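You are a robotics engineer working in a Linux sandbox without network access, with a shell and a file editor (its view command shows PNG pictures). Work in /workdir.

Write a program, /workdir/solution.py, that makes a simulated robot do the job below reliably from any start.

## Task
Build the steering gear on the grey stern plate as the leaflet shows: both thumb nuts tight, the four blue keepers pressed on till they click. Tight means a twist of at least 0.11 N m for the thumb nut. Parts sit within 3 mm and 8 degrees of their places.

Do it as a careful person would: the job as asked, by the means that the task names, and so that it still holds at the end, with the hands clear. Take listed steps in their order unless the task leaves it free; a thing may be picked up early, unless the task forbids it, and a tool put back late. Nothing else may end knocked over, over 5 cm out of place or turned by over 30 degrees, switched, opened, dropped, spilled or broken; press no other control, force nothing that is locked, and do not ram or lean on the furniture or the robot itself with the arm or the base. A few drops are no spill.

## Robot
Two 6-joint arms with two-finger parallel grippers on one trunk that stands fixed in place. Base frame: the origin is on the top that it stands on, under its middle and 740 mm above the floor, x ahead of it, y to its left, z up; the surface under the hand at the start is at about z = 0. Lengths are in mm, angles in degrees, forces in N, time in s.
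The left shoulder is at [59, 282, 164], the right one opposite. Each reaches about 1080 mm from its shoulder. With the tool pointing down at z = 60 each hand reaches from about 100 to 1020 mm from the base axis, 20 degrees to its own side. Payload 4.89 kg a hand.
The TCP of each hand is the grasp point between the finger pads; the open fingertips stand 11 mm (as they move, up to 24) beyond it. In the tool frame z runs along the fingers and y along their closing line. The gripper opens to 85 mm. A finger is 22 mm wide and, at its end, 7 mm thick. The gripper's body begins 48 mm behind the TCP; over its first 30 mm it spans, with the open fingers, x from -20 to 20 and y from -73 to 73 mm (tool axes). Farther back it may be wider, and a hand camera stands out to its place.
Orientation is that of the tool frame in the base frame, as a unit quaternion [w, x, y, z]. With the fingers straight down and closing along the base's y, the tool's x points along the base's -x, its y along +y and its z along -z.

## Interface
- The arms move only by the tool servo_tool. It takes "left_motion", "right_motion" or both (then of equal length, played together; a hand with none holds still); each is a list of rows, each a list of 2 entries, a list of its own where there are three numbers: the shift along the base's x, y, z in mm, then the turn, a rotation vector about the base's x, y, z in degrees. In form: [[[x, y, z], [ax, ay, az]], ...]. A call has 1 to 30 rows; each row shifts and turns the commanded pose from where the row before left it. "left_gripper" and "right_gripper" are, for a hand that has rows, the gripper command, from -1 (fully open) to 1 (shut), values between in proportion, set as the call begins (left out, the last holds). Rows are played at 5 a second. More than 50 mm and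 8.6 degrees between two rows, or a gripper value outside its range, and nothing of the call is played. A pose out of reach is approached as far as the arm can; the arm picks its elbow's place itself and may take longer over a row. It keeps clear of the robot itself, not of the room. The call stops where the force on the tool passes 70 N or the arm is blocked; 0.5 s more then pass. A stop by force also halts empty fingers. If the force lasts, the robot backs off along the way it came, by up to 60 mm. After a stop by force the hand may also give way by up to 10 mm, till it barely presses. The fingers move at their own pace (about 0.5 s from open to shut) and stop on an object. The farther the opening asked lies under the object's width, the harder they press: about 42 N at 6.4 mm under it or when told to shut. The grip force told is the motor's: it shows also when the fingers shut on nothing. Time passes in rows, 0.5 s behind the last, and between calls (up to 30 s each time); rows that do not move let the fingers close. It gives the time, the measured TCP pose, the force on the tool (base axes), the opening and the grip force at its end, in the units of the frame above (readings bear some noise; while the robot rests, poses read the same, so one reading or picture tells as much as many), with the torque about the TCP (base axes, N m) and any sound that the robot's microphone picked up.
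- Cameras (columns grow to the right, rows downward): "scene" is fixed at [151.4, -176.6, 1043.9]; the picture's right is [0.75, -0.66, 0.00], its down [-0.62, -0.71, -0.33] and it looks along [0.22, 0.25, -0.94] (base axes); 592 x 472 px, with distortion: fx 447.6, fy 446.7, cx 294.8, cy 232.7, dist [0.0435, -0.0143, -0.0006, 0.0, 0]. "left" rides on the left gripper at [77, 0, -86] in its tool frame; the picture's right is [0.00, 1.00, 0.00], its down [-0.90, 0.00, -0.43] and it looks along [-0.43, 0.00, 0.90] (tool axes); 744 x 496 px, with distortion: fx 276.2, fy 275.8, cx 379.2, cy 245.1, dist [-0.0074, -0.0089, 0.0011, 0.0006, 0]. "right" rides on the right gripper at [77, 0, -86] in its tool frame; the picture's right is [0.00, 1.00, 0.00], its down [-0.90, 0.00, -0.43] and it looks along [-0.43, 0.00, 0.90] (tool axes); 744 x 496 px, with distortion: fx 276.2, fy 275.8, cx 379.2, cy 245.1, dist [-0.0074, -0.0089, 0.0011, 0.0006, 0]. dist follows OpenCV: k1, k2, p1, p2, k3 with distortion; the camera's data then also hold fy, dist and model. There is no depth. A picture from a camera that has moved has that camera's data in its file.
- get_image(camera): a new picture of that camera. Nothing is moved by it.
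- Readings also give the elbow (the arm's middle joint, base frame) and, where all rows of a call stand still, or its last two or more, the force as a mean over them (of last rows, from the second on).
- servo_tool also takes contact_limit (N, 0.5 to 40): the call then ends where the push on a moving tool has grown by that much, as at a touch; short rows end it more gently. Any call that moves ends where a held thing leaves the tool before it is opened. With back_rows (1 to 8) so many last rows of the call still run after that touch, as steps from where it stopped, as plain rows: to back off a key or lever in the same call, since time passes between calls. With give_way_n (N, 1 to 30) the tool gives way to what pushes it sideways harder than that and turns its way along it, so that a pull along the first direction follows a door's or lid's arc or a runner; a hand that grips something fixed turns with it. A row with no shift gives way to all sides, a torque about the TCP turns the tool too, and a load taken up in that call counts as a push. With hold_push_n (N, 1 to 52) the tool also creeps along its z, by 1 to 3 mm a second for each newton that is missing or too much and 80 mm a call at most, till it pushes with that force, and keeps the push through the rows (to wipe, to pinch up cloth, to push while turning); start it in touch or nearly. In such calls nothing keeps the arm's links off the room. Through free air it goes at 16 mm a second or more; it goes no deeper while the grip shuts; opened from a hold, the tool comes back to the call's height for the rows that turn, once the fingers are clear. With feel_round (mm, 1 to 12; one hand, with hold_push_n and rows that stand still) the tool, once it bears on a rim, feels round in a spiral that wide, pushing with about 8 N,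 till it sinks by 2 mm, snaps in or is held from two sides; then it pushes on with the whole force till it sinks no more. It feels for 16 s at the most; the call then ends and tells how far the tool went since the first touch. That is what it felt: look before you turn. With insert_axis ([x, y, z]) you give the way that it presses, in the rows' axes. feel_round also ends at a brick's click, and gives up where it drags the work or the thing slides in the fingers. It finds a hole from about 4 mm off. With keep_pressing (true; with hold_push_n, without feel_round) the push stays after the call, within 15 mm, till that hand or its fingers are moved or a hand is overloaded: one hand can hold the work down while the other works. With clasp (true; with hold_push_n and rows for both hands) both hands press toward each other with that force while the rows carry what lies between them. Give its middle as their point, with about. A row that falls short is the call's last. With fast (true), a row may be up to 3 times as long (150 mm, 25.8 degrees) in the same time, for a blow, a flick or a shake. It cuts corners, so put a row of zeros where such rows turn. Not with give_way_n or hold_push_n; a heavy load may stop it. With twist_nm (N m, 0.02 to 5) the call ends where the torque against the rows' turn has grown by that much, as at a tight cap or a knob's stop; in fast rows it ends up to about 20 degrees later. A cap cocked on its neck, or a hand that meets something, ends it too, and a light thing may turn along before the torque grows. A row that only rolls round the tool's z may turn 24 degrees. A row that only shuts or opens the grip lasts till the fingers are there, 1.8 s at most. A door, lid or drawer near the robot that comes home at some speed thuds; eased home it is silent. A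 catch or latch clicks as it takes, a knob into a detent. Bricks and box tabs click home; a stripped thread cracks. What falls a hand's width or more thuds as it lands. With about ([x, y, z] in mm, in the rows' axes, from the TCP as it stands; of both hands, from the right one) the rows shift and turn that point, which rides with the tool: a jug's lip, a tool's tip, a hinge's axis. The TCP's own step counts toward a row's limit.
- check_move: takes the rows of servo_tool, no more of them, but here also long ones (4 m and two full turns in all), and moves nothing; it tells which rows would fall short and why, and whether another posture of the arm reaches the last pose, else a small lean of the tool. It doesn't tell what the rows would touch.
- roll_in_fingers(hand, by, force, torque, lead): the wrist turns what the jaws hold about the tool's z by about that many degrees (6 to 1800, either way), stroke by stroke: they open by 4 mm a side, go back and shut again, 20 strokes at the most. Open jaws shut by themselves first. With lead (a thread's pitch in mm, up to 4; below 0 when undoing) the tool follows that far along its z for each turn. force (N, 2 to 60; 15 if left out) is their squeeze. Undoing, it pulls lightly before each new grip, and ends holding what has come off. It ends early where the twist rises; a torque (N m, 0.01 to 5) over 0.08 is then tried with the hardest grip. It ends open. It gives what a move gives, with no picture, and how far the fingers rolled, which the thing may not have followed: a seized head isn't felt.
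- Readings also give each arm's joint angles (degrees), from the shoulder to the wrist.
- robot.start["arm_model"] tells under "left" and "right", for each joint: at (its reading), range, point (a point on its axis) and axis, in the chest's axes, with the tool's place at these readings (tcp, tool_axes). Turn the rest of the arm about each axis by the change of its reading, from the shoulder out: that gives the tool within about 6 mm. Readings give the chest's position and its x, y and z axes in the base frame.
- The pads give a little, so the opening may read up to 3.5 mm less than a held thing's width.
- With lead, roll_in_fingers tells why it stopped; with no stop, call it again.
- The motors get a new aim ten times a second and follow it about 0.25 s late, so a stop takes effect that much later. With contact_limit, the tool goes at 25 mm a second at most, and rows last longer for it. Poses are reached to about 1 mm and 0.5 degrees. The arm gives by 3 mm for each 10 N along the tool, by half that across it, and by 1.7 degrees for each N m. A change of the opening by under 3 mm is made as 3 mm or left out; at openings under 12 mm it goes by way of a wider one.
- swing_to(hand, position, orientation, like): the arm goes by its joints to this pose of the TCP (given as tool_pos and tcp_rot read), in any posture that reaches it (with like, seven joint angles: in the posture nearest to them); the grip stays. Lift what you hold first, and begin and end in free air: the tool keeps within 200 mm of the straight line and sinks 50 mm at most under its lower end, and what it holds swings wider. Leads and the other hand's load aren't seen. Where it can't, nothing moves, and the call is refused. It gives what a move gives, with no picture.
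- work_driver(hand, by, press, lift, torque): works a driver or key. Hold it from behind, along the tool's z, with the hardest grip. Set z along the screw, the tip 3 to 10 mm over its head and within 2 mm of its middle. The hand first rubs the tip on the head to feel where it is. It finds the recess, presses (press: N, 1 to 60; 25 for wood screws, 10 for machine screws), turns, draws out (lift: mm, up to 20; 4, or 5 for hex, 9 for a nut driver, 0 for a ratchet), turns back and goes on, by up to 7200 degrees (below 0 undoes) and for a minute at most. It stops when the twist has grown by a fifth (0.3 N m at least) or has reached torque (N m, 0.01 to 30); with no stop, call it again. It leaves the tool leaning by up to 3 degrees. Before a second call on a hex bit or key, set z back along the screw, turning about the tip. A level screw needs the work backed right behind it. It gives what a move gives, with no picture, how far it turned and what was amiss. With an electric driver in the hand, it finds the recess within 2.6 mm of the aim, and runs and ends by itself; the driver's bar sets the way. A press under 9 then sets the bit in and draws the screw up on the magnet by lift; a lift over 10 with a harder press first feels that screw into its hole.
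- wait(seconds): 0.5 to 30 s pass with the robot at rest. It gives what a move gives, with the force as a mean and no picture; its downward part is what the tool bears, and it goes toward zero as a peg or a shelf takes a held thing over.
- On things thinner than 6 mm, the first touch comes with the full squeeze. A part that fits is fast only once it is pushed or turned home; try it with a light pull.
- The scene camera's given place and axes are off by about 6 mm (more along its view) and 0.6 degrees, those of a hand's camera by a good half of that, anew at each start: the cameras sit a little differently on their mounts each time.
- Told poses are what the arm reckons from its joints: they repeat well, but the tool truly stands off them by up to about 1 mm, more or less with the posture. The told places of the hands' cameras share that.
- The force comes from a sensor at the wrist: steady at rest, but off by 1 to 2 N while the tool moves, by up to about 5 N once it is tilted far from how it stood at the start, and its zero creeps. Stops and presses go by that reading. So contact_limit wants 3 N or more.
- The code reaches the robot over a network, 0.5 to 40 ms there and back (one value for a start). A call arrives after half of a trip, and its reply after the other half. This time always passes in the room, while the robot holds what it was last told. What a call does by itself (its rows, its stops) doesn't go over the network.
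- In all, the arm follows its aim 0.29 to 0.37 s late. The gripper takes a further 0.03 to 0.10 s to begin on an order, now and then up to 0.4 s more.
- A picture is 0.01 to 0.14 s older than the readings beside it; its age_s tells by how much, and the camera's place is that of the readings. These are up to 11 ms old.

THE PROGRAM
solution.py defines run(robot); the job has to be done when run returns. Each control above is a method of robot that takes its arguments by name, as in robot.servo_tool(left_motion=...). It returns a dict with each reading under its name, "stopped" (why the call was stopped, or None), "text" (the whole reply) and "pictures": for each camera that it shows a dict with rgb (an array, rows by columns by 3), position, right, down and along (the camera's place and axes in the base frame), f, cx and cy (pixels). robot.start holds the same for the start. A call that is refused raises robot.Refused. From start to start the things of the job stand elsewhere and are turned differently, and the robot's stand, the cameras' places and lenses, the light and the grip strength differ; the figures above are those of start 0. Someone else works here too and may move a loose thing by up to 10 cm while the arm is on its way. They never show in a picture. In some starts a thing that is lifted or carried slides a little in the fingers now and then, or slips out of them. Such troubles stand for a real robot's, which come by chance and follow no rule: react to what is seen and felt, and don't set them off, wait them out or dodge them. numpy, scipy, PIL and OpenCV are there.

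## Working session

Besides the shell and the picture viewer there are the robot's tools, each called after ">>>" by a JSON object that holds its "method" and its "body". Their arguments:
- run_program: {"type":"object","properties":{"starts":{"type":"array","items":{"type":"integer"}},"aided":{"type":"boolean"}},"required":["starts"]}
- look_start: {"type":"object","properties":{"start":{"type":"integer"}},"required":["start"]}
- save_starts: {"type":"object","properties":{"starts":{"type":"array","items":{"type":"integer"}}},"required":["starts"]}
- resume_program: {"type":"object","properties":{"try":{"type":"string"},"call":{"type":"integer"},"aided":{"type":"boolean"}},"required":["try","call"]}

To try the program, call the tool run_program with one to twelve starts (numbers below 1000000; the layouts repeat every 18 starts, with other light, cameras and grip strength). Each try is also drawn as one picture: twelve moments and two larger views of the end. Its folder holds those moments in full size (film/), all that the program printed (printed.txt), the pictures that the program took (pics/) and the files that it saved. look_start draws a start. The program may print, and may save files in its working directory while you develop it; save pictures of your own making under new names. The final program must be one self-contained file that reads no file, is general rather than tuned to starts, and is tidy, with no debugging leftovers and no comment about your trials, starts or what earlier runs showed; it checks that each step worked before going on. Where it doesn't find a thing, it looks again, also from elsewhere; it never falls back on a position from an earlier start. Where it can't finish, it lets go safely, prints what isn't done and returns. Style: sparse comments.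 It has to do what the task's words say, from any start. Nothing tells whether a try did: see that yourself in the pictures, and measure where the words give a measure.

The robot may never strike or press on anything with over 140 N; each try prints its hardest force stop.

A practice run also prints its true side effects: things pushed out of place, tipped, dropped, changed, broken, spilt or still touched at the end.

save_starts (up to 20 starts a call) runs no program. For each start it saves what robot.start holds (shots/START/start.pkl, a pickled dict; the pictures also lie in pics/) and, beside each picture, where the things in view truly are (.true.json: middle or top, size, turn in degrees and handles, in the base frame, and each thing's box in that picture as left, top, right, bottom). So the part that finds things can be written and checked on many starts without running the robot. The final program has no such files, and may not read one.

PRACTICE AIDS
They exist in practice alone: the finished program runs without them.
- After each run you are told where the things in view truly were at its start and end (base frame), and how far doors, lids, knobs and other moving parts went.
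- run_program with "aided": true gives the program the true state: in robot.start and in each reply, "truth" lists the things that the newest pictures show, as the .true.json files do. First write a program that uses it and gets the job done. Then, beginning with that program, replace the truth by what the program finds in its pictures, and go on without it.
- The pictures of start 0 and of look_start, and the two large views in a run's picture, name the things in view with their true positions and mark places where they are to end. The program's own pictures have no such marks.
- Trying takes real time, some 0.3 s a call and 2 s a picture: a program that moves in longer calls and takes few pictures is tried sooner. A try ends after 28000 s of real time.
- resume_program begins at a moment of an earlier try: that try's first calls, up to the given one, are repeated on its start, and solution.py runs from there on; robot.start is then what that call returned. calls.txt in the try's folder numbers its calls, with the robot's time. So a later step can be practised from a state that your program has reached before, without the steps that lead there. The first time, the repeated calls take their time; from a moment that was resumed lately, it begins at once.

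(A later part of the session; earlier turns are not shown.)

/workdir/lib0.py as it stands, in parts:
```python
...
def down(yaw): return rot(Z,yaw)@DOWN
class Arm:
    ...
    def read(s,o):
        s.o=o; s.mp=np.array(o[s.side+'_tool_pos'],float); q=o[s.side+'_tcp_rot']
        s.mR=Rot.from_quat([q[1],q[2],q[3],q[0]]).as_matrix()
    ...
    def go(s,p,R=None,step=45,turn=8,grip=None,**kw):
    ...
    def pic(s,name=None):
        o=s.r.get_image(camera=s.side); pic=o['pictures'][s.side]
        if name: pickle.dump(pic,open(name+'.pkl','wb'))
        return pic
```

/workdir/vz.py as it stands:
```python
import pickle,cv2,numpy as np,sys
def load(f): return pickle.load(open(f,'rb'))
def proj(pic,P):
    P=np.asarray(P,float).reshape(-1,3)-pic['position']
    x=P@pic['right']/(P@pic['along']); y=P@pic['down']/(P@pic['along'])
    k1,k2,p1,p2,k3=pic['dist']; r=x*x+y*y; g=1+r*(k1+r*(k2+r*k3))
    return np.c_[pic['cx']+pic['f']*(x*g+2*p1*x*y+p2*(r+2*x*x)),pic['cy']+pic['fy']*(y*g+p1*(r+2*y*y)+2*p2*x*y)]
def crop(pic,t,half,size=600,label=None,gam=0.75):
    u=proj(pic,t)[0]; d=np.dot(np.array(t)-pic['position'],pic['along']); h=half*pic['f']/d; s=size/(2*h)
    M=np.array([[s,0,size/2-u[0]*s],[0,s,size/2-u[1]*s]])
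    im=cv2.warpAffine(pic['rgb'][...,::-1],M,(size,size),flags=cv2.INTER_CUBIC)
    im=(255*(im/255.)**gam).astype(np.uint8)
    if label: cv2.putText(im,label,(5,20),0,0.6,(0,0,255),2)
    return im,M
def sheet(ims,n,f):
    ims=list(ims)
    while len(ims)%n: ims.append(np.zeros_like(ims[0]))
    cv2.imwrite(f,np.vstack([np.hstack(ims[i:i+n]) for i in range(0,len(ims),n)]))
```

View /workdir/v/a.png

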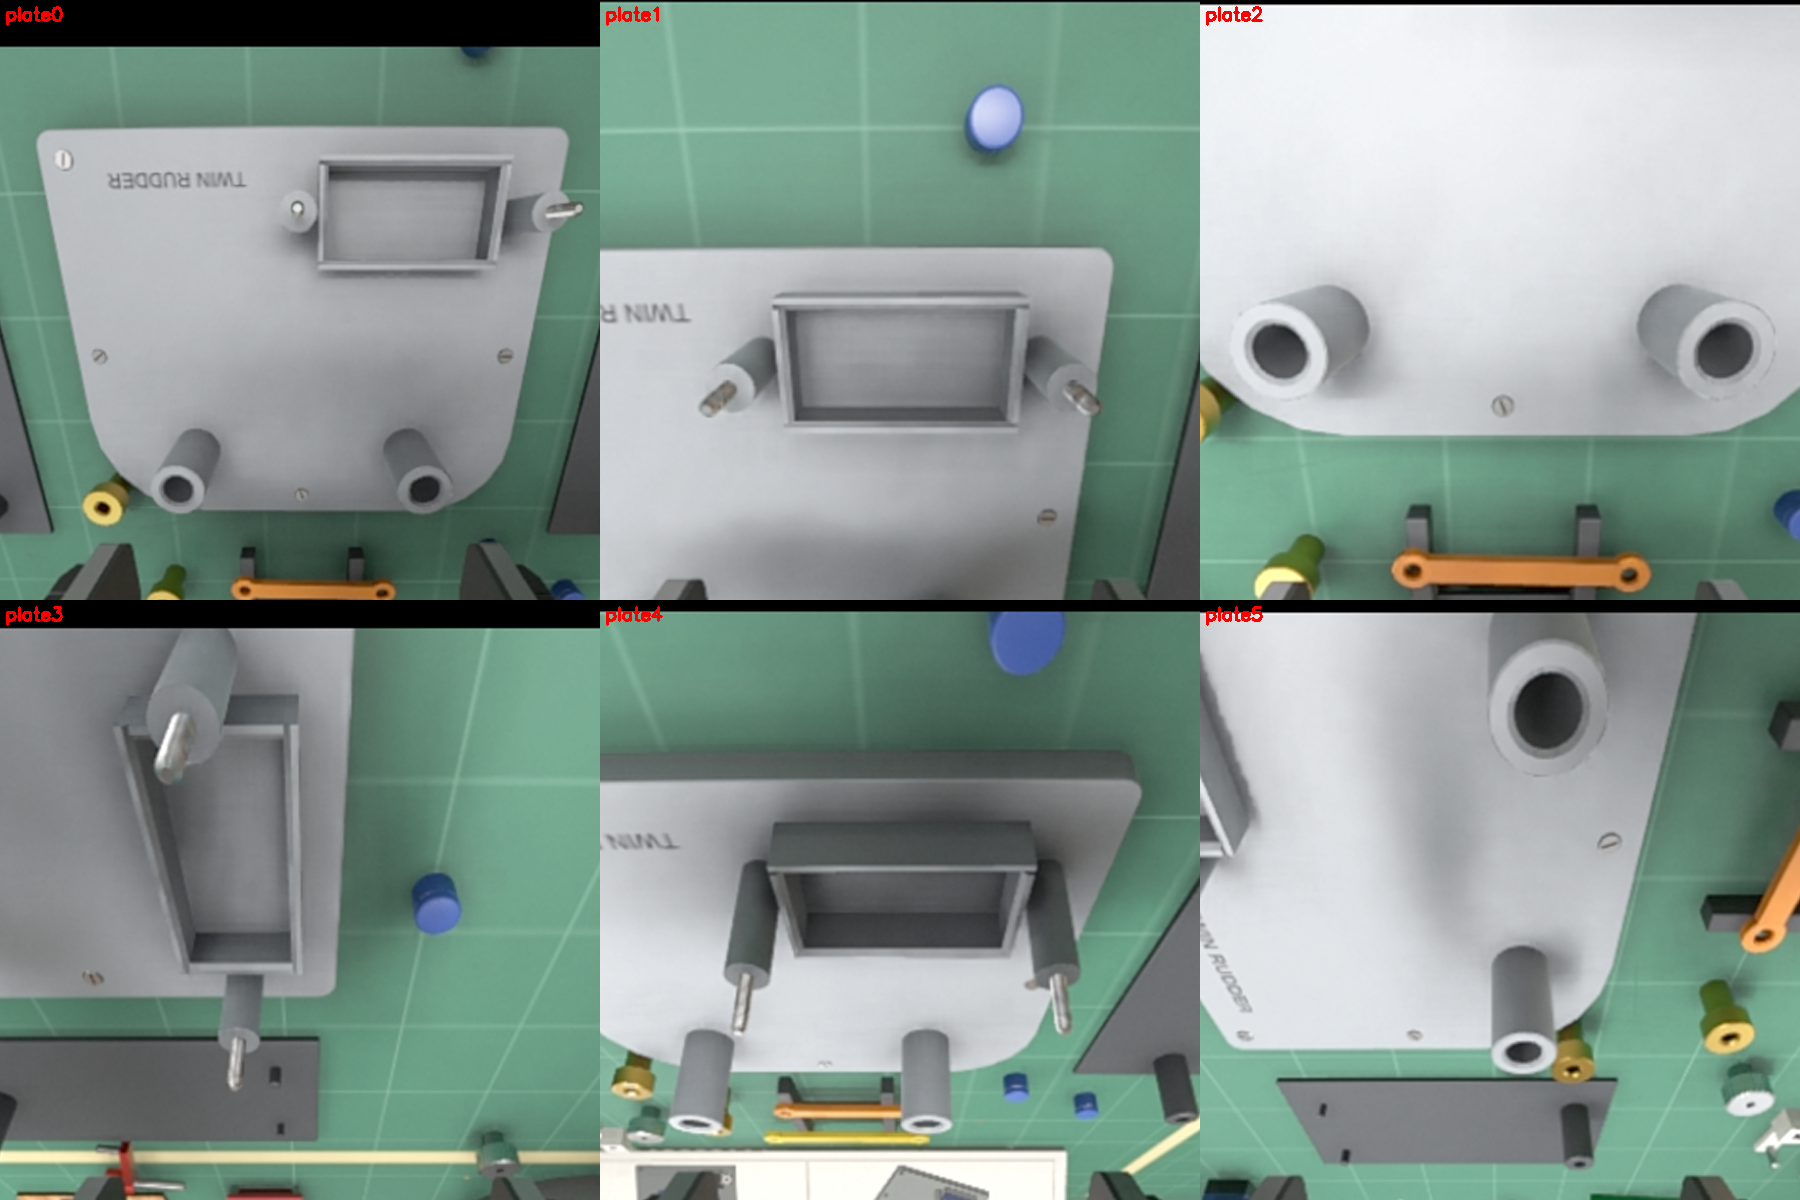

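View /workdir/v/b.png

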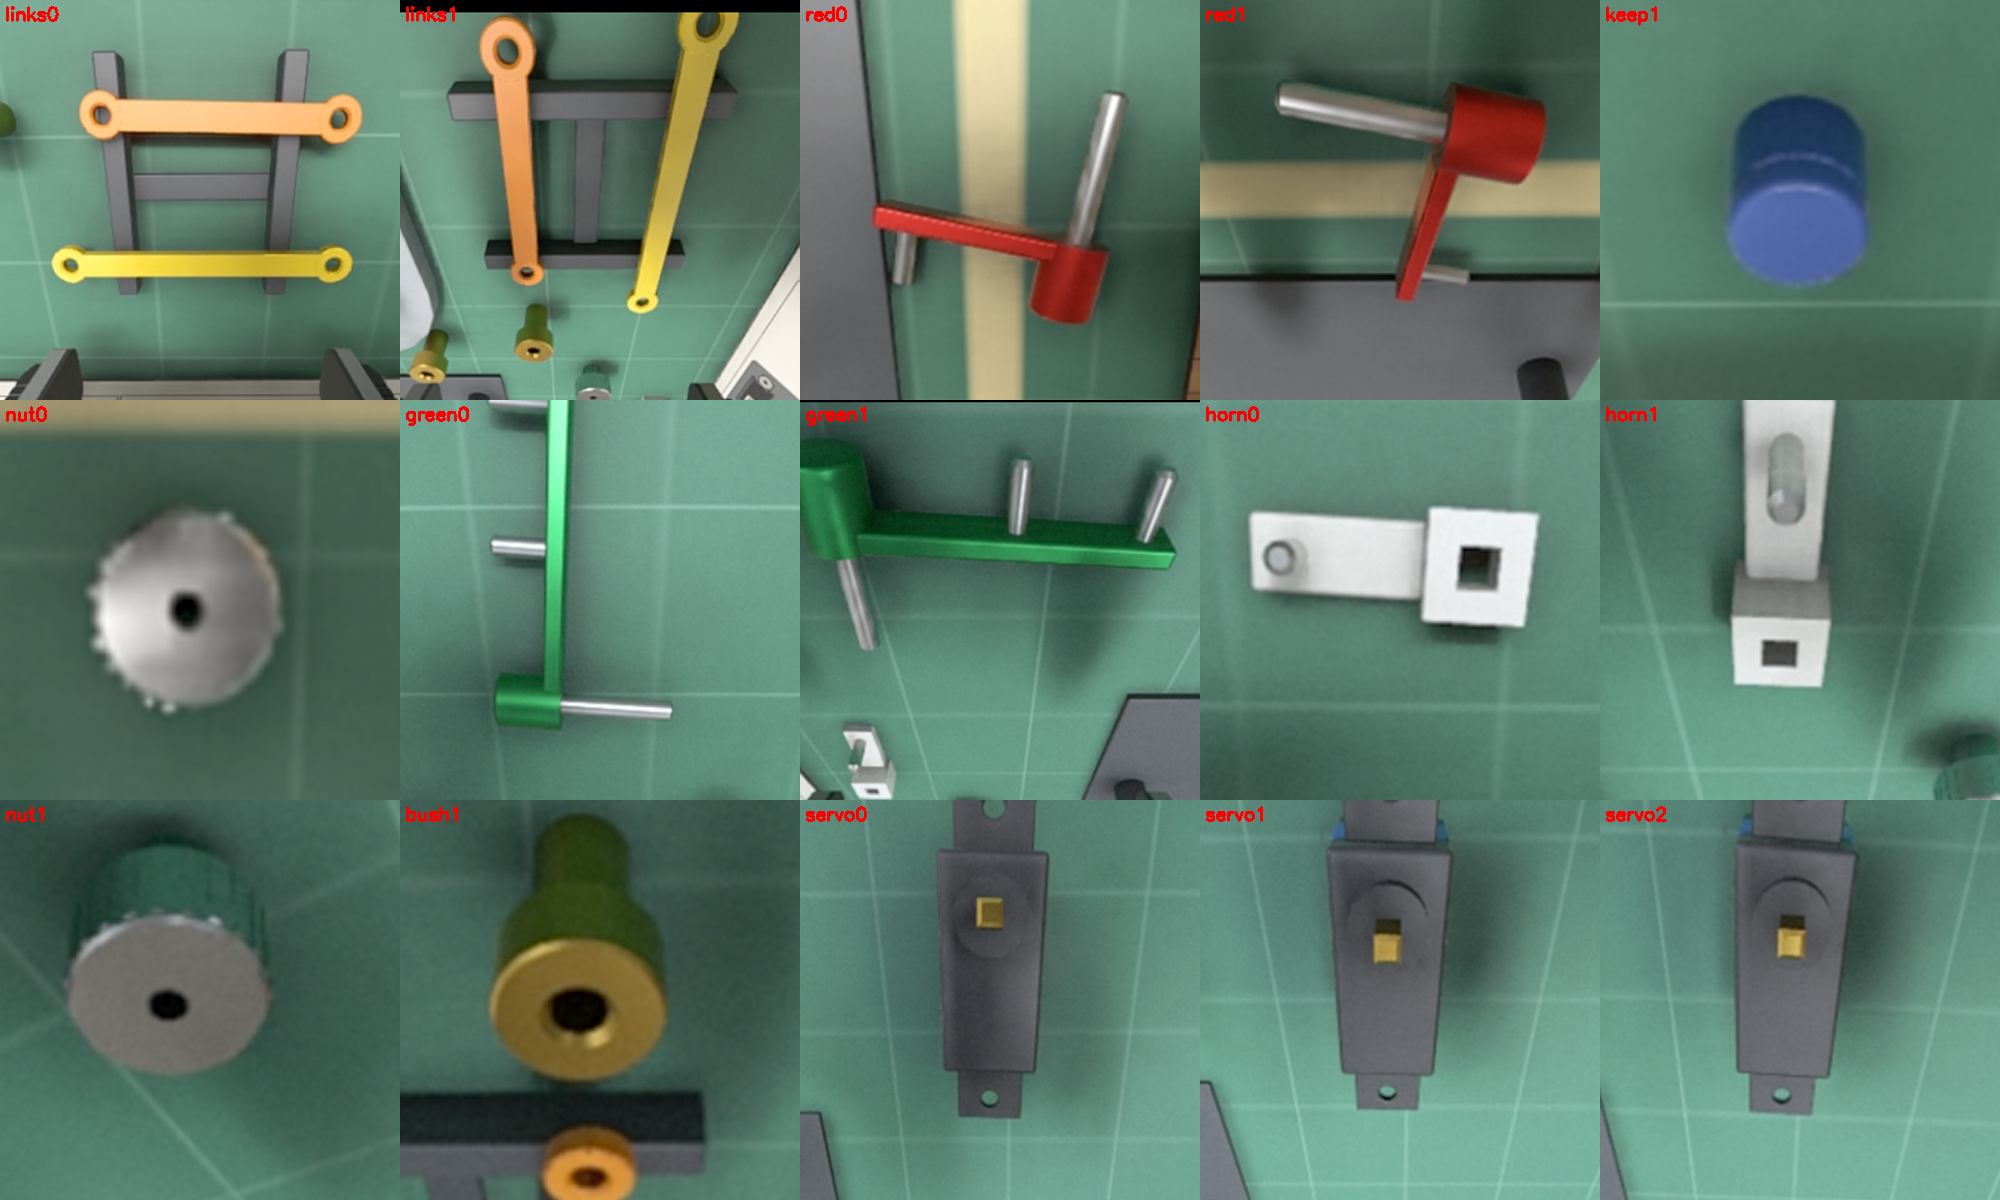

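```bash
cd /workdir; cat runs/004_start0/printed.txt; tail -8 runs/004_start0/calls.txt | cut -c1-220; cat >> vz.py <<'E'
def ray(pic,u):
    K=np.array([[pic['f'],0,pic['cx']],[0,pic['fy'],pic['cy']],[0,0,1]])
    x,y=cv2.undistortPoints(np.array([[u]],float),K,np.array(pic['dist'],float))[0,0]
    d=pic['along']+x*pic['right']+y*pic['down']; return pic['position'],d/np.linalg.norm(d)
def tri(rs):
    A=sum(np.eye(3)-np.outer(d,d) for o,d in rs); b=sum((np.eye(3)-np.outer(d,d))@o for o,d in rs); return np.linalg.solve(A,b)
E
python3 -c "
from vz import *
np.set_printoptions(precision=1,suppress=True)
D='runs/004_start0/'
S=[('plate0',[300,70,20],120),('plate1',[250,110,40],70),('plate2',[360,70,40],70),('plate3',[250,110,40],70),('plate4',[250,110,40],70),('plate5',[360,70,40],80)]
C=[(load(D+n+'.pkl'),crop(load(D+n+'.pkl'),t,h)[1]) for n,t,h in S]
def R(x,y):
    p,M=C[(y//600)*3+x//600]; u=(np.array([x%600,y%600])-M[:,2])/M[0,0]; return ray(p,u)
def T(n,*a): print(n,tri([R(*u) for u in a]))
def Zp(n,u,z):
    o,d=R(*u); print(n,o+d*(z-o[2])/d[2])
T('tubeG',(178,488),(1279,350),(1524,1052),(694,1124))
T('tubeR',(424,487),(1725,350),(1548,709),(927,1124))
T('studG',(297,208),(707,409),(739,1031),(168,771))
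T('studR',(580,208),(1094,407),(1064,1030),(235,1087))
T('postG',(297,211),(730,388),(746,976),(183,722))
T('postR',(550,211),(1073,388),(1057,976),(239,1040))
T('pocket--',(318,157),(772,296),(767,867),(298,724))
T('pocket-+',(514,157),(1029,296),(1037,867),(301,972))
T('pocket+-',(318,269),(782,431),(795,956),(115,726))
T('screw far',(301,494),(1502,405),(825,1064),(1609,842))
T('screw +y',(505,356),(1046,518),(92,977))
T('screw -y',(99,356),(1414,1035))
T('screw c',(63,160),(1244,1036))
for u in [(300,127),(40,170),(565,170),(300,511),(95,430),(512,430)]: Zp('edge',u,12)
"
```

```text
82 94.7 s servo_tool
83 95.6 s servo_tool
84 95.6 s get_image
85 96.5 s servo_tool
86 97.4 s servo_tool
87 98.2 s servo_tool
88 98.3 s get_image
89 99.1 s servo_tool
tubeG [368.4  21.2  53. ]
tubeR [368.2 119.8  52.7]
studG [269.   69.9  64.4]
studR [268.6 150.7  64.5]
postG [269.   69.8  47.8]
postR [268.8 150.7  48.1]
pocket-- [250.9  77.3  28.3]
pocket-+ [250.9 143.3  28.3]
pocket+- [287.   77.3  27.9]
screw far [393.1  70.6  12.4]
screw +y [323.1 159.5  12.9]
screw -y [324.  -17.9  13.2]
screw c [250.6 -18.1  13.4]
edge [240.6  70.   12. ]
edge [253.5 -28.1  12. ]
edge [253.7 169.9  12. ]
edge [403.3  69.9  12. ]
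edge [358.9 -26.5  12. ]
edge [359.  169.6  12. ]
```

```bash
mkdir -p /workdir/src; cd /workdir; cat > src/a_geom.py <<'E'
"""Builds the model boat's steering gear on the stern plate (lengths in mm, angles in degrees)."""
import itertools

import cv2
import numpy as np
from scipy import ndimage
from scipy.spatial.transform import Rotation

X, Y, Z = np.eye(3)
DOWN = np.diag([-1.0, 1.0, -1.0])
SIDES = ("left", "right")


class Trouble(Exception):
    """A step didn't work."""


# ---------------------------------------------------------------- geometry

def unit(v):
    v = np.asarray(v, float)
    return v / np.linalg.norm(v, axis=-1, keepdims=True)


def spin(vector):
    """Rotation matrix of a rotation vector in radians."""
    return cv2.Rodrigues(np.asarray(vector, float))[0]


def rot(axis, degrees):
    return spin(unit(axis) * np.radians(degrees))


def rotvec(matrix):
    return Rotation.from_matrix(matrix).as_rotvec()


def between(a, b):
    """The least rotation that takes direction a to direction b."""
    axis = np.cross(a, b)
    if np.linalg.norm(axis) < 1e-9:
        return np.eye(3) if np.dot(a, b) > 0 else rot(np.cross(a, X if abs(a[0]) < 0.9 else Y), 180)
    return rot(axis, angle(a, b))


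def angle(a, b):
    return np.degrees(np.arccos(np.clip(unit(a) @ unit(b), -1, 1)))


def heading(v):
    return np.degrees(np.arctan2(v[1], v[0]))


def wrap(degrees, period=360.0):
    return (degrees + period / 2) % period - period / 2


class Pose:
    def __init__(self, p=(0, 0, 0), R=None):
        self.p = np.array(p, float)
        self.R = np.eye(3) if R is None else np.array(R, float)

    def __matmul__(self, other):
        return Pose(self.p + self.R @ other.p, self.R @ other.R)

    def __call__(self, points):
        return np.asarray(points, float) @ self.R.T + self.p

    def local(self, points):
        return (np.asarray(points, float) - self.p) @ self.R

    def inv(self):
        return Pose(-self.p @ self.R, self.R.T)

    def shifted(self, shift):
        return Pose(self.p + shift, self.R)

    def turned(self, R, about=None):
        about = self.p if about is None else np.asarray(about, float)
        return Pose(about + R @ (self.p - about), R @ self.R)

    def gap_to(self, other):
        """Distance and angle to another pose."""
        return np.linalg.norm(other.p - self.p), np.degrees(np.linalg.norm(rotvec(other.R @ self.R.T)))

E
cat > src/b_shape.py <<'E'

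# ---------------------------------------------------------------- shapes

def spaced(length, step):
    count = max(2, int(length / step + 0.37))
    return (np.arange(count) + 0.5) / count


class Shape:
    """Boxes (x0, x1, y0, y1, z0, z1) and upright cylinders (x, y, radius, z0, z1), each with a colour name.

    Rings (x, y, radius, z, side) and lines (start, end, side) are further edges, seen from above (side 1)
    or below (-1). Without box_edges, boxes only hide things.
    """

    def __init__(self, boxes=(), cylinders=(), rings=(), lines=(), step=1.5, box_edges=None):
        self.boxes = np.array([b[:6] for b in boxes], float).reshape(-1, 6)
        self.cylinders = np.array([c[:5] for c in cylinders], float).reshape(-1, 5)
        self.colours = [s[-1] for s in list(boxes) + list(cylinders)]
        self.step = step
        lines = list(lines)
        for box in self.boxes[:box_edges]:
            for ends in itertools.combinations(itertools.product(*box.reshape(3, 2)), 2):
                if np.count_nonzero(np.subtract(*ends)) == 1:
                    lines.append((*ends, 0))
        rings = list(rings) + [(x, y, r, z, 0) for x, y, r, *ends in self.cylinders for z in ends]
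        points, tangents, sides = [], [], []
        for a, b, side in lines:
            d = np.subtract(b, a)
            t = spaced(np.linalg.norm(d), step)
            points.append(a + t[:, None] * d)
            tangents.append(np.tile(unit(d), (len(t), 1)))
            sides.append(np.full(len(t), side))
        for x, y, r, z, side in rings:
            t = 2 * np.pi * spaced(max(2 * np.pi * r, 12 * step), step)
            points.append(np.c_[x + r * np.cos(t), y + r * np.sin(t), np.full(len(t), z)])
            tangents.append(np.c_[-np.sin(t), np.cos(t), 0 * t])
            sides.append(np.full(len(t), side))
        self.points, self.tangents, self.sides = np.vstack(points), np.vstack(tangents), np.concatenate(sides)
        self.low, self.high = self.points.min(0), self.points.max(0)
        self.middle = (self.low + self.high) / 2
        self.radius = np.linalg.norm(self.points - self.middle, axis=1).max()

    def edges(self, eye):
        """Edge points and tangents, with the cylinders' outlines as seen from eye, and which face it."""
        points, tangents = [self.points], [self.tangents]
        for x, y, r, z0, z1 in self.cylinders:
            d = eye[:2] - (x, y)
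            spread = np.arccos(min(1.0, r / max(np.hypot(*d), 1e-6)))
            z = z0 + (z1 - z0) * spaced(z1 - z0, self.step)
            for a in np.arctan2(d[1], d[0]) + np.array([-spread, spread]):
                points.append(np.c_[np.full(len(z), x + r * np.cos(a)), np.full(len(z), y + r * np.sin(a)), z])
                tangents.append(np.tile(Z, (len(z), 1)))
        points = np.vstack(points)
        facing = np.ones(len(points), bool)
        facing[:len(self.sides)] = self.sides * (eye[2] - self.points[:, 2]) >= 0
        return points, np.vstack(tangents), facing

    def spans(self, eye, rays, grow=0.0):
        """For each ray from eye and each solid: where along it the ray enters and leaves."""
        rays = np.where(np.abs(rays) < 1e-9, 1e-9, rays)
        near, far = [], []
        if len(self.boxes):
            a = (self.boxes[:, 0::2] - grow - eye) / rays[:, None]
            b = (self.boxes[:, 1::2] + grow - eye) / rays[:, None]
            near.append(np.minimum(a, b).max(2))
            far.append(np.maximum(a, b).min(2))
        if len(self.cylinders):
            c = self.cylinders
            offset = eye[:2] - c[:, :2]
            square = (rays[:, :2] ** 2).sum(1)[:, None]
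            mid = -(rays[:, :2] @ offset.T) / square
            rest = mid ** 2 - ((offset ** 2).sum(1) - (c[:, 2] + grow) ** 2) / square
            half = np.where(rest > 0, np.sqrt(np.abs(rest)), -1.0)
            a, b = (c[:, 3] - grow - eye[2]) / rays[:, 2:], (c[:, 4] + grow - eye[2]) / rays[:, 2:]
            near.append(np.maximum(mid - half, np.minimum(a, b)))
            far.append(np.minimum(mid + half, np.maximum(a, b)))
        return np.hstack(near), np.hstack(far)

    def hides(self, eye, points, grow=-0.05, slack=0.0):
        rays = points - eye
        near, far = self.spans(eye, rays, grow)
        end = 1 - slack / np.linalg.norm(rays, axis=1, keepdims=True)
        return ((near < far) & (near < end) & (far > 0)).any(1)

    def distance(self, points):
        """Signed distance from points to the shape."""
        best = np.full(len(points), np.inf)
        if len(self.boxes):
            d = np.maximum(self.boxes[:, 0::2] - points[:, None], points[:, None] - self.boxes[:, 1::2])
            best = (np.linalg.norm(np.maximum(d, 0), axis=2) + np.minimum(d.max(2), 0)).min(1)
        if len(self.cylinders):
            c = self.cylinders
            a = np.linalg.norm(points[:, None, :2] - c[:, :2], axis=2) - c[:, 2]
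            b = np.maximum(c[:, 3] - points[:, 2:], points[:, 2:] - c[:, 4])
            d = np.hypot(np.maximum(a, 0), np.maximum(b, 0)) + np.minimum(np.maximum(a, b), 0)
            best = np.minimum(best, d.min(1))
        return best

E
cat > dev_fit.py <<'E'
# dimension fitting (development only)
exec(open('/workdir/src/a_geom.py').read()); exec(open('/workdir/src/b_shape.py').read())
import pickle
np.set_printoptions(precision=2,suppress=True,linewidth=200)
class V:
    def __init__(s,f,side):
        p=pickle.load(open(f,'rb')) if isinstance(f,str) else f; s.pic=p; s.side=side
        R=np.array([p['right'],p['down'],p['along']]).T; u,_,vt=np.linalg.svd(R); s.told=Pose(p['position'],u@vt)
        s.img=cv2.GaussianBlur(p['rgb'].astype(np.float32),(0,0),0.5); s.cam=s.told
    def proj(s,P,cam=None):
        q=(cam or s.cam).local(P); p=s.pic; x=q[:,0]/q[:,2]; y=q[:,1]/q[:,2]
        k1,k2,p1,p2,k3=p['dist']; r=np.minimum(x*x+y*y,4); g=1+r*(k1+r*(k2+r*k3))
        return np.c_[p['cx']+p['f']*(x*g+2*p1*x*y+p2*(r+2*x*x)),p['cy']+p['fy']*(y*g+p1*(r+2*y*y)+2*p2*x*y)]
def search(img,uv,n,reach):
    s=np.arange(-reach-1,reach+1.01,0.5); t=np.c_[-n[:,1],n[:,0]]; prof=0
    for k in (-1,0,1):
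        q=(uv[:,None]+s[None,:,None]*n[:,None]+k*t[:,None]).astype(np.float32)
        prof=prof+cv2.remap(img,q[...,0],q[...,1],cv2.INTER_CUBIC)/3
    g=np.linalg.norm(prof[:,2:]-prof[:,:-2],axis=2); s=s[1:-1]
    pk=(g[:,1:-1]>=g[:,:-2])&(g[:,1:-1]>g[:,2:])
    sc=np.where(pk,np.sqrt(g[:,1:-1])*np.exp(-0.5*(s[1:-1]/(reach*0.6))**2),0)
    i=sc.argmax(1)+1; r=np.arange(len(i)); a,b,c=g[r,i-1],g[r,i],g[r,i+1]
    return s[i]+0.25*(a-c)/np.minimum(a-2*b+c,-1e-6), np.where(sc.max(1)>0,b,0)
def dp(x): return Pose(x[:3],spin(np.radians(x[3:6])))
def fit(make,P,pose,views,mounts,free_mount=False,pose_sd=(50,50,50,20,20,20),jit=(0.4,0.08),sched=(6,5,4,3,3,2,2,2,1.5,1.5),fixed=(),ref=None,verbose=True):
    names=[k for k in P if k not in fixed]; nd=len(names); nv=len(views)
    x=np.r_[[P[k] for k in names],np.zeros(6),mounts['left'],mounts['right'],np.zeros(6*nv)]; x0=x.copy()
    ms=[3,3,3,.5,.5,.5] if free_mount else [1e-4]*6
    sd=np.r_[[2]*nd,pose_sd,ms,ms,([jit[0]]*3+[jit[1]]*3)*nv]
    def shp(x): return make(type('D',(),{**P,**dict(zip(names,x))}))
    def cam(x,i):
        v=views[i]; m=x[nd+6:nd+12] if v.side=='left' else x[nd+12:nd+18]
        return v.told@dp(m)@dp(x[nd+18+6*i:])
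    def ps(x): return Pose(pose.p+x[nd:nd+3],spin(np.radians(x[nd+3:nd+6]))@pose.R)
    for reach in sched:
        S=shp(x); Sd=[shp(x+1e-4*np.eye(len(x))[k]) for k in range(nd)]
        Js=[];rs=[];ws=[]
        for i,v in enumerate(views):
            c=cam(x,i); v.cam=c; T=ps(x); eye=T.local(c.p); pts,tg,ok=S.edges(eye); ok&=~S.hides(eye,pts)
            uv=v.proj(T(pts)); t=v.proj(T(pts+0.01*tg))-uv; L=np.linalg.norm(t,axis=1); ok&=(L>0.003)&(uv>8).all(1)&(uv<(736,488)).all(1)&(c.local(T(pts))[:,2]>20)
            if ref is None: ok&=~((uv[:,1]>280)&(abs(uv[:,0]-379)>95))&(uv[:,1]<425)
            n=unit(np.c_[t[:,1],-t[:,0]][ok]); uv=uv[ok]
            if not ok.any(): continue
            d,st=search(v.img,uv,n,reach); J=np.zeros((len(uv),len(x)))
            for k in list(range(nd+18))+list(range(nd+18+6*i,nd+24+6*i)):
                y=x.copy(); y[k]+=1e-4; p2=Sd[k].edges(eye)[0] if k<nd else pts
                if len(p2)!=len(pts): continue
                J[:,k]=((v.proj(ps(y)(p2[ok]),cam(y,i))-uv)*n).sum(1)/1e-4
            w=np.clip(st/20,0,1)**2/(1+(d/(reach*0.25))**2)**2/0.8**2
            Js.append(J);rs.append(d);ws.append(w); v.last=(uv,n,d,w)
        J=np.vstack(Js);r=np.concatenate(rs);w=np.concatenate(ws)
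        H=J.T@(J*w[:,None])+np.diag(1/sd**2); x=x+np.linalg.solve(H,J.T@(w*r)+(x0-x)/sd**2)
    e=np.sqrt(np.diag(np.linalg.inv(H))); T=ps(x)
    if verbose:
        print('rms',np.sqrt((w*r*r).sum()/w.sum()).round(3),'pose',T.p,np.degrees(rotvec(T.R)))
        print(' '.join(f'{k}={a:.2f}({b:.2f})' for k,a,b in zip(names,x,e)))
        if free_mount: print('mounts',x[nd+6:nd+18],e[nd+6:nd+18]); print('jit rms',x[nd+18:].reshape(-1,6).std(0))
    return {**P,**dict(zip(names,x))},T,{'left':x[nd+6:nd+12],'right':x[nd+12:nd+18]}
def draw(v,t,half,size=500):
    u=v.proj(np.array([t]))[0]; h=half*v.pic['f']/v.cam.local(t)[2]; s=size/(2*h)
    M=np.array([[s,0,size/2-u[0]*s],[0,s,size/2-u[1]*s]]); im=cv2.warpAffine(v.pic['rgb'][...,::-1],M,(size,size),flags=cv2.INTER_CUBIC)
    im=(255*(im/255.)**0.75).astype(np.uint8)
    if hasattr(v,'last'):
        uv,n,d,w=v.last
        for q,ww in zip(uv*s+M[:,2],w): cv2.circle(im,(int(q[0]*16),int(q[1]*16)),16,(255,0,255) if ww>0.4 else (0,255,255),-1,cv2.LINE_AA,4)
    return im
from vz import sheet
E
cat lib0.py > solution.py; cat >> solution.py <<'E'
K=[0]
def look(A,t,yaw,tilt,dist,name,k=0.1):
    R=rot(Z,yaw)@rot(Y,-tilt)@DOWN
    d=R@np.array([-k,0,1]); d/=np.linalg.norm(d)
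    cam=np.array(t,float)-d*dist
    p=cam-R@np.array([77,0,-86.])
    while p[2]<t[2]+28: p=p-d*2
    A.go([A.p[0],A.p[1],max(A.p[2],130)]); A.go([p[0],p[1],max(p[2],130)],R); A.go(p,R); A.r.wait(seconds=0.5); A.pic(f'{name}_{A.side}_{K[0]}'); K[0]+=1
    if np.linalg.norm(A.mp-p)>3 or np.abs(A.mR-R).max()>0.03: print('short',name,yaw,tilt); A.p=A.mp.copy(); A.R=A.mR.copy()
def run(robot):
    L=Arm(robot,'left'); Rr=Arm(robot,'right')
    Rr.go([450,-450,350])
    L.go([400,200,250])
    def plate(A,sg):
        for yaw,tilt,dist,t in [(0,0,220,[320,70,20]),(0,0,140,[268,110,50]),(0,40,140,[268,110,50]),(-90*sg,30,150,[268,110,50]),(-90*sg,0,140,[368,70,50]),(-140*sg,0,200,[320,70,30]),(-60*sg,35,170,[368,70,50]),(0,30,150,[368,70,50]),(60*sg,0,150,[368,70,50]),(90*sg,0,200,[320,70,30]),(60*sg,30,150,[268,110,50])]:
            look(A,t,yaw,tilt,dist,'plate',0.25)
    def part(A,t,name,yaws):
        for i,y in enumerate(yaws): look(A,t,y,[0,35,0,45,20][i],115,name,0.3)
    plate(L,1)
    part(L,[454,76,17],'drag',[0,-60,-90,0,60])
    part(L,[505,70,17],'tie',[0,-60,-90,0,60])
    part(L,[352,324,7],'red',[0,-60,-120,-90,60])
    part(L,[436,175,7],'keep',[0,-60,-120,-90,60])
    look(L,[310,240,10],0,0,180,'stand',0.3); look(L,[310,240,10],-90,30,180,'stand',0.3)
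    L.go([300,300,200]); L.go([400,450,300],down(0))
    plate(Rr,-1)
    part(Rr,[476,-219,7],'green',[0,60,120,90,-60])
    part(Rr,[534,-123,10],'horn',[0,60,100,0,-60])
    part(Rr,[486,-61,15],'nut',[0,60,100,30,-60])
    part(Rr,[454,-3,20],'bush',[0,60,100,30,-60])
    part(Rr,[166,-225,55],'servo',[0,60,90,-100,-160])
    Rr.go([300,-300,250],down(-70))
    print(robot.check_move(right_motion=[[[-200,0,-200],[0,0,0]],[[-50,250,0],[0,0,0]]]))
    print(robot.check_move(right_motion=[[[0,0,0],[0,0,170]],[[0,0,0],[0,0,170]]]))
    print(robot.check_move(right_motion=[[[100,0,0],[0,0,0]]])['text'])
    print(robot.check_move(right_motion=[[[100,700,50],[0,0,0]]])['text'])
E
```

```text
(no output)
```

>>> {"method": "run_program", "body": {"starts": [0]}}

```text
start 0: the program ran to its end; ended at 388 s after 354 calls; force stops 0; side effects: none; picture: runs/005_start0/film.png
truly, at the start (base frame, mm): steering servo middle [166.0, -225.0, 32.0], turned -92.0 degrees; rudder bush middle [454.0, -3.0, 14.0], turned 112.0 degrees; rudder bush middle [394.0, -25.0, 14.0], turned 23.0 degrees; red tiller middle [352.0, 324.0, 7.0], turned 81.0 degrees; green tiller middle [476.0, -219.0, 7.0], turned 0.0 degrees; servo horn middle [534.0, -123.0, 10.0], turned 177.0 degrees; tie bar middle [505.0, 70.0, 14.0], turned -90.0 degrees; drag link middle [454.0, 76.0, 14.0], turned -91.0 degrees; thumb nut middle [145.0, 294.0, 11.0], turned -40.0 degrees; thumb nut middle [486.0, -61.0, 11.0], turned 154.0 degrees; link keeper middle [210.0, 134.0, 7.0], turned -88.0 degrees; link keeper middle [465.0, 224.0, 7.0], turned -77.0 degrees; link keeper middle [374.0, -244.0, 7.0], turned 174.0 degrees; link keeper middle [436.0, 175.0, 7.0], turned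 -3.0 degrees; leaflet middle [667.0, 31.0, 133.0], turned -89.0 degrees; fore deck middle [535.0, 441.0, 9.0], turned -90.0 degrees
truly, at the end (base frame, mm): steering servo middle [166.0, -225.0, 32.0], turned -92.0 degrees; rudder bush middle [454.0, -3.0, 14.0], turned 112.0 degrees; rudder bush middle [394.0, -25.0, 14.0], turned 23.0 degrees; red tiller middle [352.0, 324.0, 7.0], turned 81.0 degrees; green tiller middle [476.0, -219.0, 7.0], turned 0.0 degrees; servo horn middle [534.0, -123.0, 10.0], turned 177.0 degrees; tie bar middle [505.0, 70.0, 14.0], turned -90.0 degrees; drag link middle [454.0, 76.0, 14.0], turned -91.0 degrees; thumb nut middle [145.0, 294.0, 11.0], turned -40.0 degrees; thumb nut middle [486.0, -61.0, 11.0], turned 154.0 degrees; link keeper middle [210.0, 134.0, 7.0], turned -88.0 degrees; link keeper middle [465.0, 224.0, 7.0], turned -77.0 degrees; link keeper middle [374.0, -244.0, 7.0], turned 174.0 degrees; link keeper middle [436.0, 175.0, 7.0], turned -3.0 degrees; aft deck middle [405.0, 445.0, 16.0], turned -90.0 degrees; wheelhouse middle [280.0, 480.0, 22.0], turned -90.0 degrees
short red -60 35
short red 60 20
short servo 60 35
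short servo -100 45
short servo -160 20
{'stopped': None, 'text': "right hand would fall short: row 1, 2 (row 1: the arm would meet the robot's body; short by 166.0 mm and 0.0 degrees; no clear posture reaches the last pose from here; it does with the tool turned by [-5.0, -13.0, 4.0] degrees about the base axes)", 'right hand would fall short': "row 1, 2 (row 1: the arm would meet the robot's body; short by 166.0 mm and 0.0 degrees; no clear posture reaches the last pose from here; it does with the tool turned by [-5.0, -13.0, 4.0] degrees about the base axes)", 'pictures': {}}
{'stopped': None, 'text': 'right hand would fall short: row 1, 2 (row 1: joint 6 at its end (1 is at the shoulder); short by 1.0 mm and 170.0 degrees; another posture of the arm reaches the last pose)', 'right hand would fall short': 'row 1, 2 (row 1: joint 6 at its end (1 is at the shoulder); short by 1.0 mm and 170.0 degrees; another posture of the arm reaches the last pose)', 'pictures': {}}
right hand would fall short: row 1 (row 1: joint 6 at its end (1 is at the shoulder); short by 91.0 mm and 0.0 degrees; another posture of the arm reaches the last pose)
right hand would fall short: row 1 (row 1: the arm would meet the other arm; short by 315.0 mm and 0.0 degrees; no clear posture reaches the last pose from here; it does with the tool turned by [26.0, -12.0, -7.0] degrees about the base axes)
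```

```bash
cd /workdir; cat > m1.py <<'E'
from dev_fit import *
import glob,re
def views(name,D='runs/005_start0/'):
    fs=sorted(glob.glob(D+name+'_*.pkl'),key=lambda f:int(re.findall(r'_(\d+).pkl',f)[0]))
    return [V(f,'left' if '_left_' in f else 'right') for f in fs]
def plate(d):
    zt=d.zt
    lines=[((d.x0,-90,zt),(d.x0,90,zt),1),((d.x1,-45,zt),(d.x1,45,zt),1),((-120,d.w,zt),(-20,d.w,zt),1),((-120,-d.w,zt),(-20,-d.w,zt),1)]
    a,b,c,e,h,t=d.px0,d.px1,d.py0,d.py1,d.ph,d.pt
    boxes=[(a,a+t,c,e,zt,h,''),(b-t,b,c,e,zt,h,''),(a,b,c,c+t,zt,h,''),(a,b,e-t,e,zt,h,'')]
    cyl=[(0,s*d.ty,d.tr,zt,d.th,'') for s in (1,-1)]
    for y in (d.s0,d.s1): cyl+=[(d.sx,y,d.pr,zt,d.poh,''),(d.sx,y,d.sr,d.poh,d.sh,'')]
    rings=[(0,s*d.ty,d.hr,d.th,1) for s in (1,-1)]+[(0,s*d.ty,d.hr2,d.hz,1) for s in (1,-1)]
    rings+=[(d.k1,0,d.kr,d.kz,1),(d.k2,d.ky,d.kr,d.kz,1),(d.k2,-d.ky,d.kr,d.kz,1),(d.k3,-d.ky,d.kr,d.kz,1)]
    return Shape(boxes,cyl,rings,lines,step=1.5)
P=dict(zt=12,x0=-130,x1=35,w=100,px0=-119,px1=-82,py0=7,py1=74,ph=28,pt=3,ty=50,tr=10,th=52,s0=0,s1=82,sx=-100.5,pr=6,poh=48,sr=2,sh=63,hr=7.5,hr2=6.3,hz=51,k1=25,k2=-45,k3=-119,ky=90,kr=3,kz=12.5)
if __name__=='__main__':
    vs=views('plate'); m={'left':np.zeros(6),'right':np.zeros(6)}
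    _,T,m=fit(plate,P,Pose([369,70,0]),vs,m,True,fixed=list(P),sched=(10,8,6,5,4,3),pose_sd=(5,5,5,.01,.01,2))
    P,T,m=fit(plate,P,T,vs,m,True,fixed=['zt'],pose_sd=(5,5,5,.01,.01,2),sched=(4,3,3,2,2,1.5,1.5))
    pickle.dump((P,T.p,T.R,m),open('plate_fit.pkl','wb'))
    sheet([draw(vs[i],T([-60,30,30]) ,100,600) for i in (0,1,2,3,7,15)],3,'v/a.png')
E
time python3 m1.py
```

```text
rms 0.402 pose [369.15  69.66  -0.82] [ 0.02  0.02 -0.05]

mounts [ 1.34  0.2  -2.08  0.03 -0.42 -0.05 -0.14 -3.16  0.79 -1.09  0.17  0.13] [0.17 0.24 0.28 0.03 0.05 0.05 0.19 0.26 0.28 0.04 0.06 0.05]
jit rms [0.34 0.47 0.67 0.09 0.11 0.14]
rms 0.195 pose [368.87  70.05  -0.84] [ 0.03  0.02 -0.13]
x0=-130.05(0.25) x1=34.32(0.09) w=99.61(0.19) px0=-118.85(0.23) px1=-81.86(0.16) py0=6.53(0.04) py1=73.55(0.15) ph=27.72(0.07) pt=3.09(0.03) ty=50.06(0.10) tr=10.57(0.03) th=51.85(0.10) s0=-0.86(0.04) s1=80.93(0.16) sx=-100.34(0.19) pr=5.93(0.02) poh=48.29(0.10) sr=2.03(0.03) sh=62.68(0.17) hr=7.35(0.05) hr2=6.30(2.00) hz=51.00(2.00) k1=25.11(0.15) k2=-45.24(0.13) k3=-119.29(0.28) ky=89.84(0.19) kr=2.93(0.05) kz=12.55(0.12)
mounts [ 1.24 -0.28 -1.9   0.02 -0.38  0.03 -0.29 -3.35  0.85 -1.12  0.29  0.03] [0.18 0.25 0.4  0.03 0.05 0.06 0.22 0.28 0.4  0.05 0.07 0.06]
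jit rms [0.19 0.16 0.23 0.04 0.04 0.04]
real	0m9.:00s
user	0m11.201s
sys	0m0.500s
```

View /workdir/v/a.png

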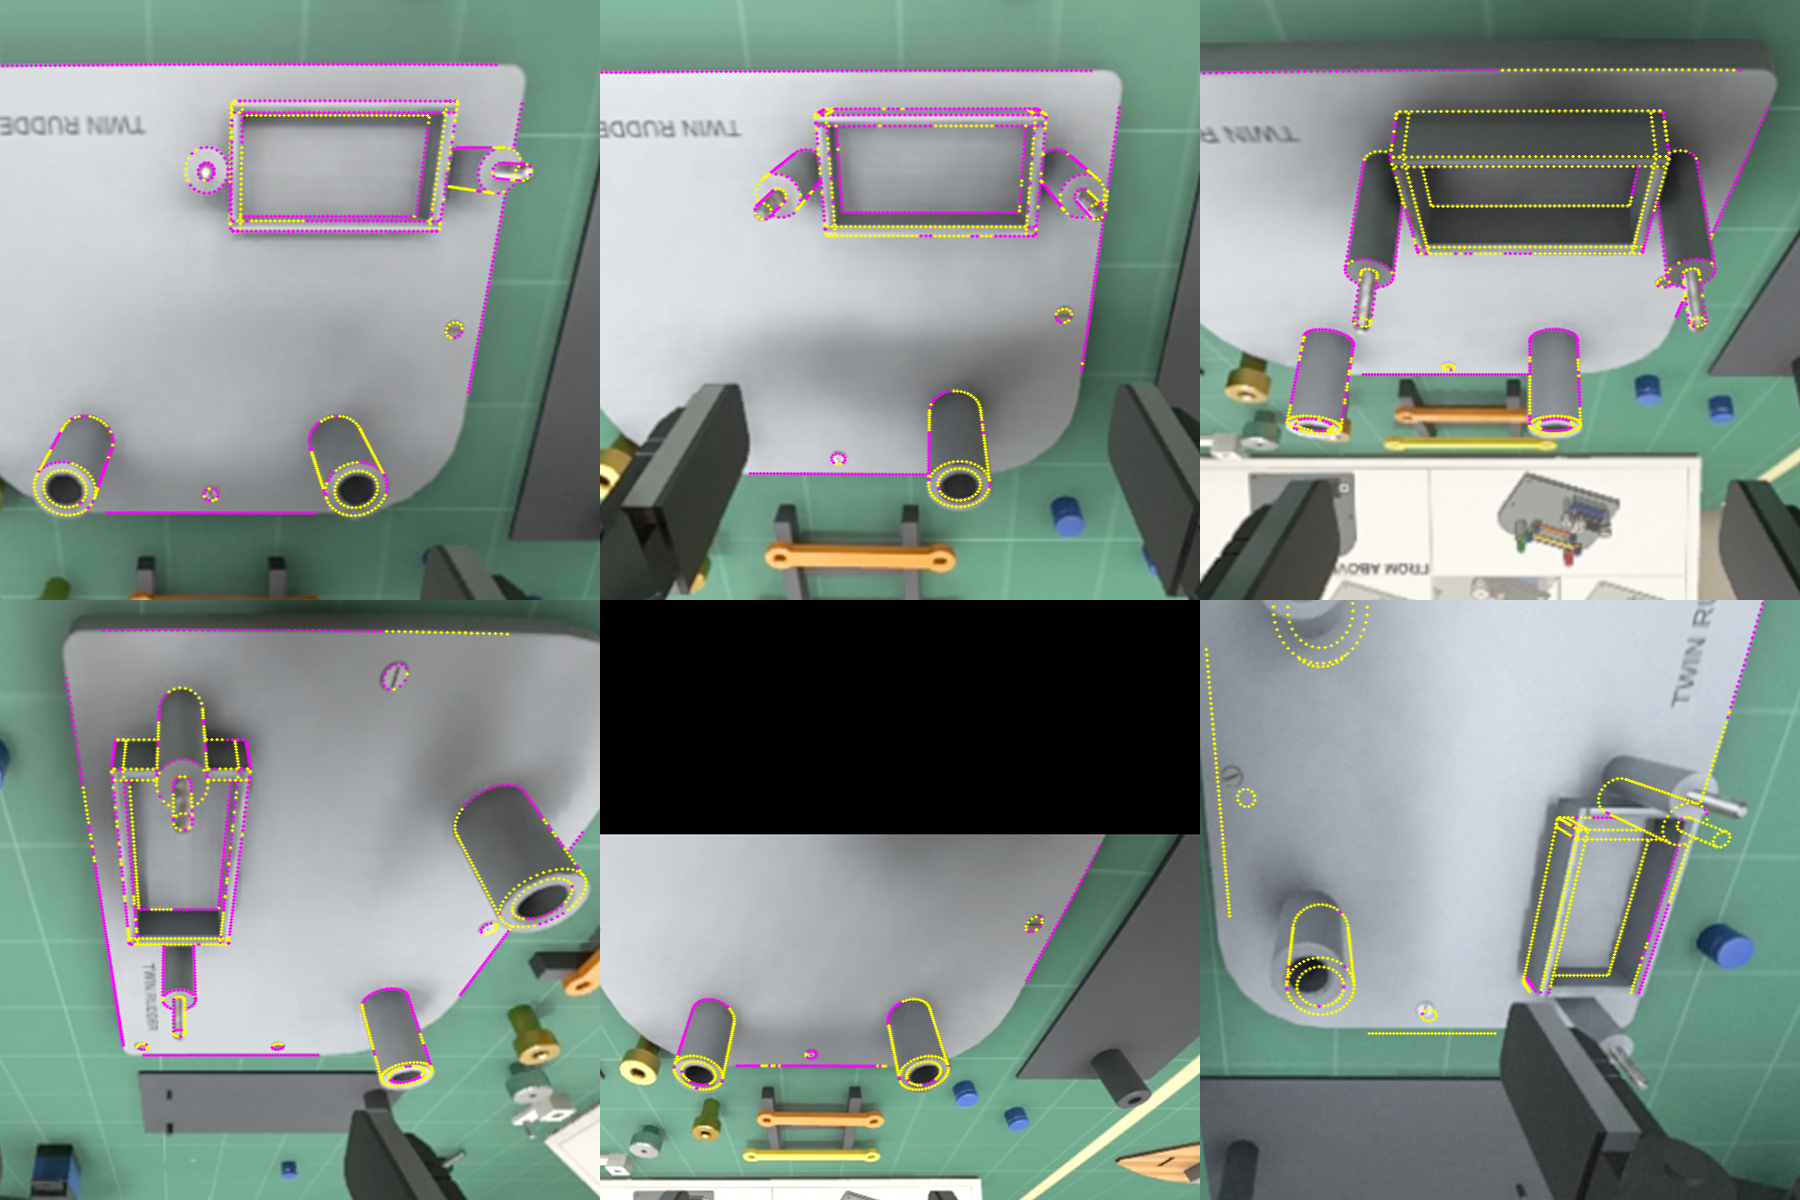

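```bash
cd /workdir; cat > m2.py <<'E'
from m1 import *
P,p,R,m=pickle.load(open('plate_fit.pkl','rb')); T=Pose(p,R)
vs=views('plate'); m['right']=np.zeros(6)
def outline(d):
    zt=12
    return Shape(lines=[((d.x0,-90,zt),(d.x0,90,zt),1),((d.x1,-45,zt),(d.x1,45,zt),1),((-120,d.w,zt),(-20,d.w,zt),1),((-120,-d.w,zt),(-20,-d.w,zt),1)],cylinders=[(0,s*50,10.5,12,52,'') for s in (1,-1)])
_,T,m=fit(outline,P,T,vs,m,True,fixed=list(P),sched=(30,25,20,15,10,8,6,5),pose_sd=(1,1,1,.01,.01,.2))
_,T,m=fit(plate,P,T,vs,m,True,fixed=list(P),sched=(5,4,3),pose_sd=(1,1,1,.01,.01,.2))
P,T,m=fit(plate,P,T,vs,m,True,fixed=['zt'],pose_sd=(5,5,5,.01,.01,2),sched=(4,3,3,2,2,1.5,1.5))
pickle.dump((P,T.p,T.R,m),open('plate_fit.pkl','wb'))
print([round(float((v.last[3]>0.4).mean()),2) for v in vs])
E
time python3 m2.py
```

```text
rms 0.399 pose [369.65  69.87  -1.  ] [ 0.03 -0.   -0.07]

mounts [ 1.35 -0.7  -1.47 -0.11 -0.41 -0.05  2.83  1.32  8.14 -0.57 -0.11 -0.03] [0.18 0.24 0.27 0.03 0.05 0.06 0.17 0.24 0.27 0.03 0.05 0.06]
jit rms [0.7  0.54 0.52 0.1  0.06 0.13]
rms 0.364 pose [369.47  69.91  -0.94] [ 0.03 -0.01 -0.17]

mounts [ 1.26 -0.34 -1.62 -0.02 -0.41  0.05  3.13  1.75  8.1  -0.48 -0.19  0.06] [0.16 0.23 0.26 0.03 0.05 0.05 0.17 0.23 0.26 0.03 0.05 0.05]
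jit rms [0.32 0.23 0.37 0.07 0.08 0.05]
rms 0.185 pose [369.42  70.03  -0.9 ] [ 0.03 -0.01 -0.12]
x0=-129.99(0.24) x1=34.41(0.08) w=99.66(0.19) px0=-118.83(0.22) px1=-81.74(0.15) py0=6.57(0.03) py1=73.60(0.14) ph=27.76(0.06) pt=3.15(0.02) ty=50.08(0.10) tr=10.77(0.03) th=52.61(0.10) s0=-0.88(0.03) s1=80.96(0.15) sx=-100.25(0.19) pr=5.93(0.02) poh=48.33(0.09) sr=2.00(0.02) sh=62.79(0.15) hr=6.32(0.04) hr2=6.30(2.00) hz=51.00(2.00) k1=25.02(0.13) k2=-45.24(0.12) k3=-119.78(0.25) ky=90.01(0.18) kr=2.87(0.04) kz=12.77(0.10)
mounts [ 1.19 -0.25 -1.78 -0.01 -0.37  0.04  3.38  2.17  8.03 -0.37 -0.19 -0.01] [0.17 0.24 0.39 0.03 0.05 0.05 0.17 0.25 0.38 0.04 0.05 0.05]
jit rms [0.4  0.26 0.35 0.05 0.06 0.03]
[0.69, 0.69, 0.5, 0.59, 0.49, 0.62, 0.56, 0.58, 0.51, 0.57, 0.41, 0.65, 0.65, 0.49, 0.32, 0.17, 0.13, 0.48, 0.61, 0.25, 0.25, 0.28]
real	0m11.440s
user	0m13.176s
sys	0m0.604s
```

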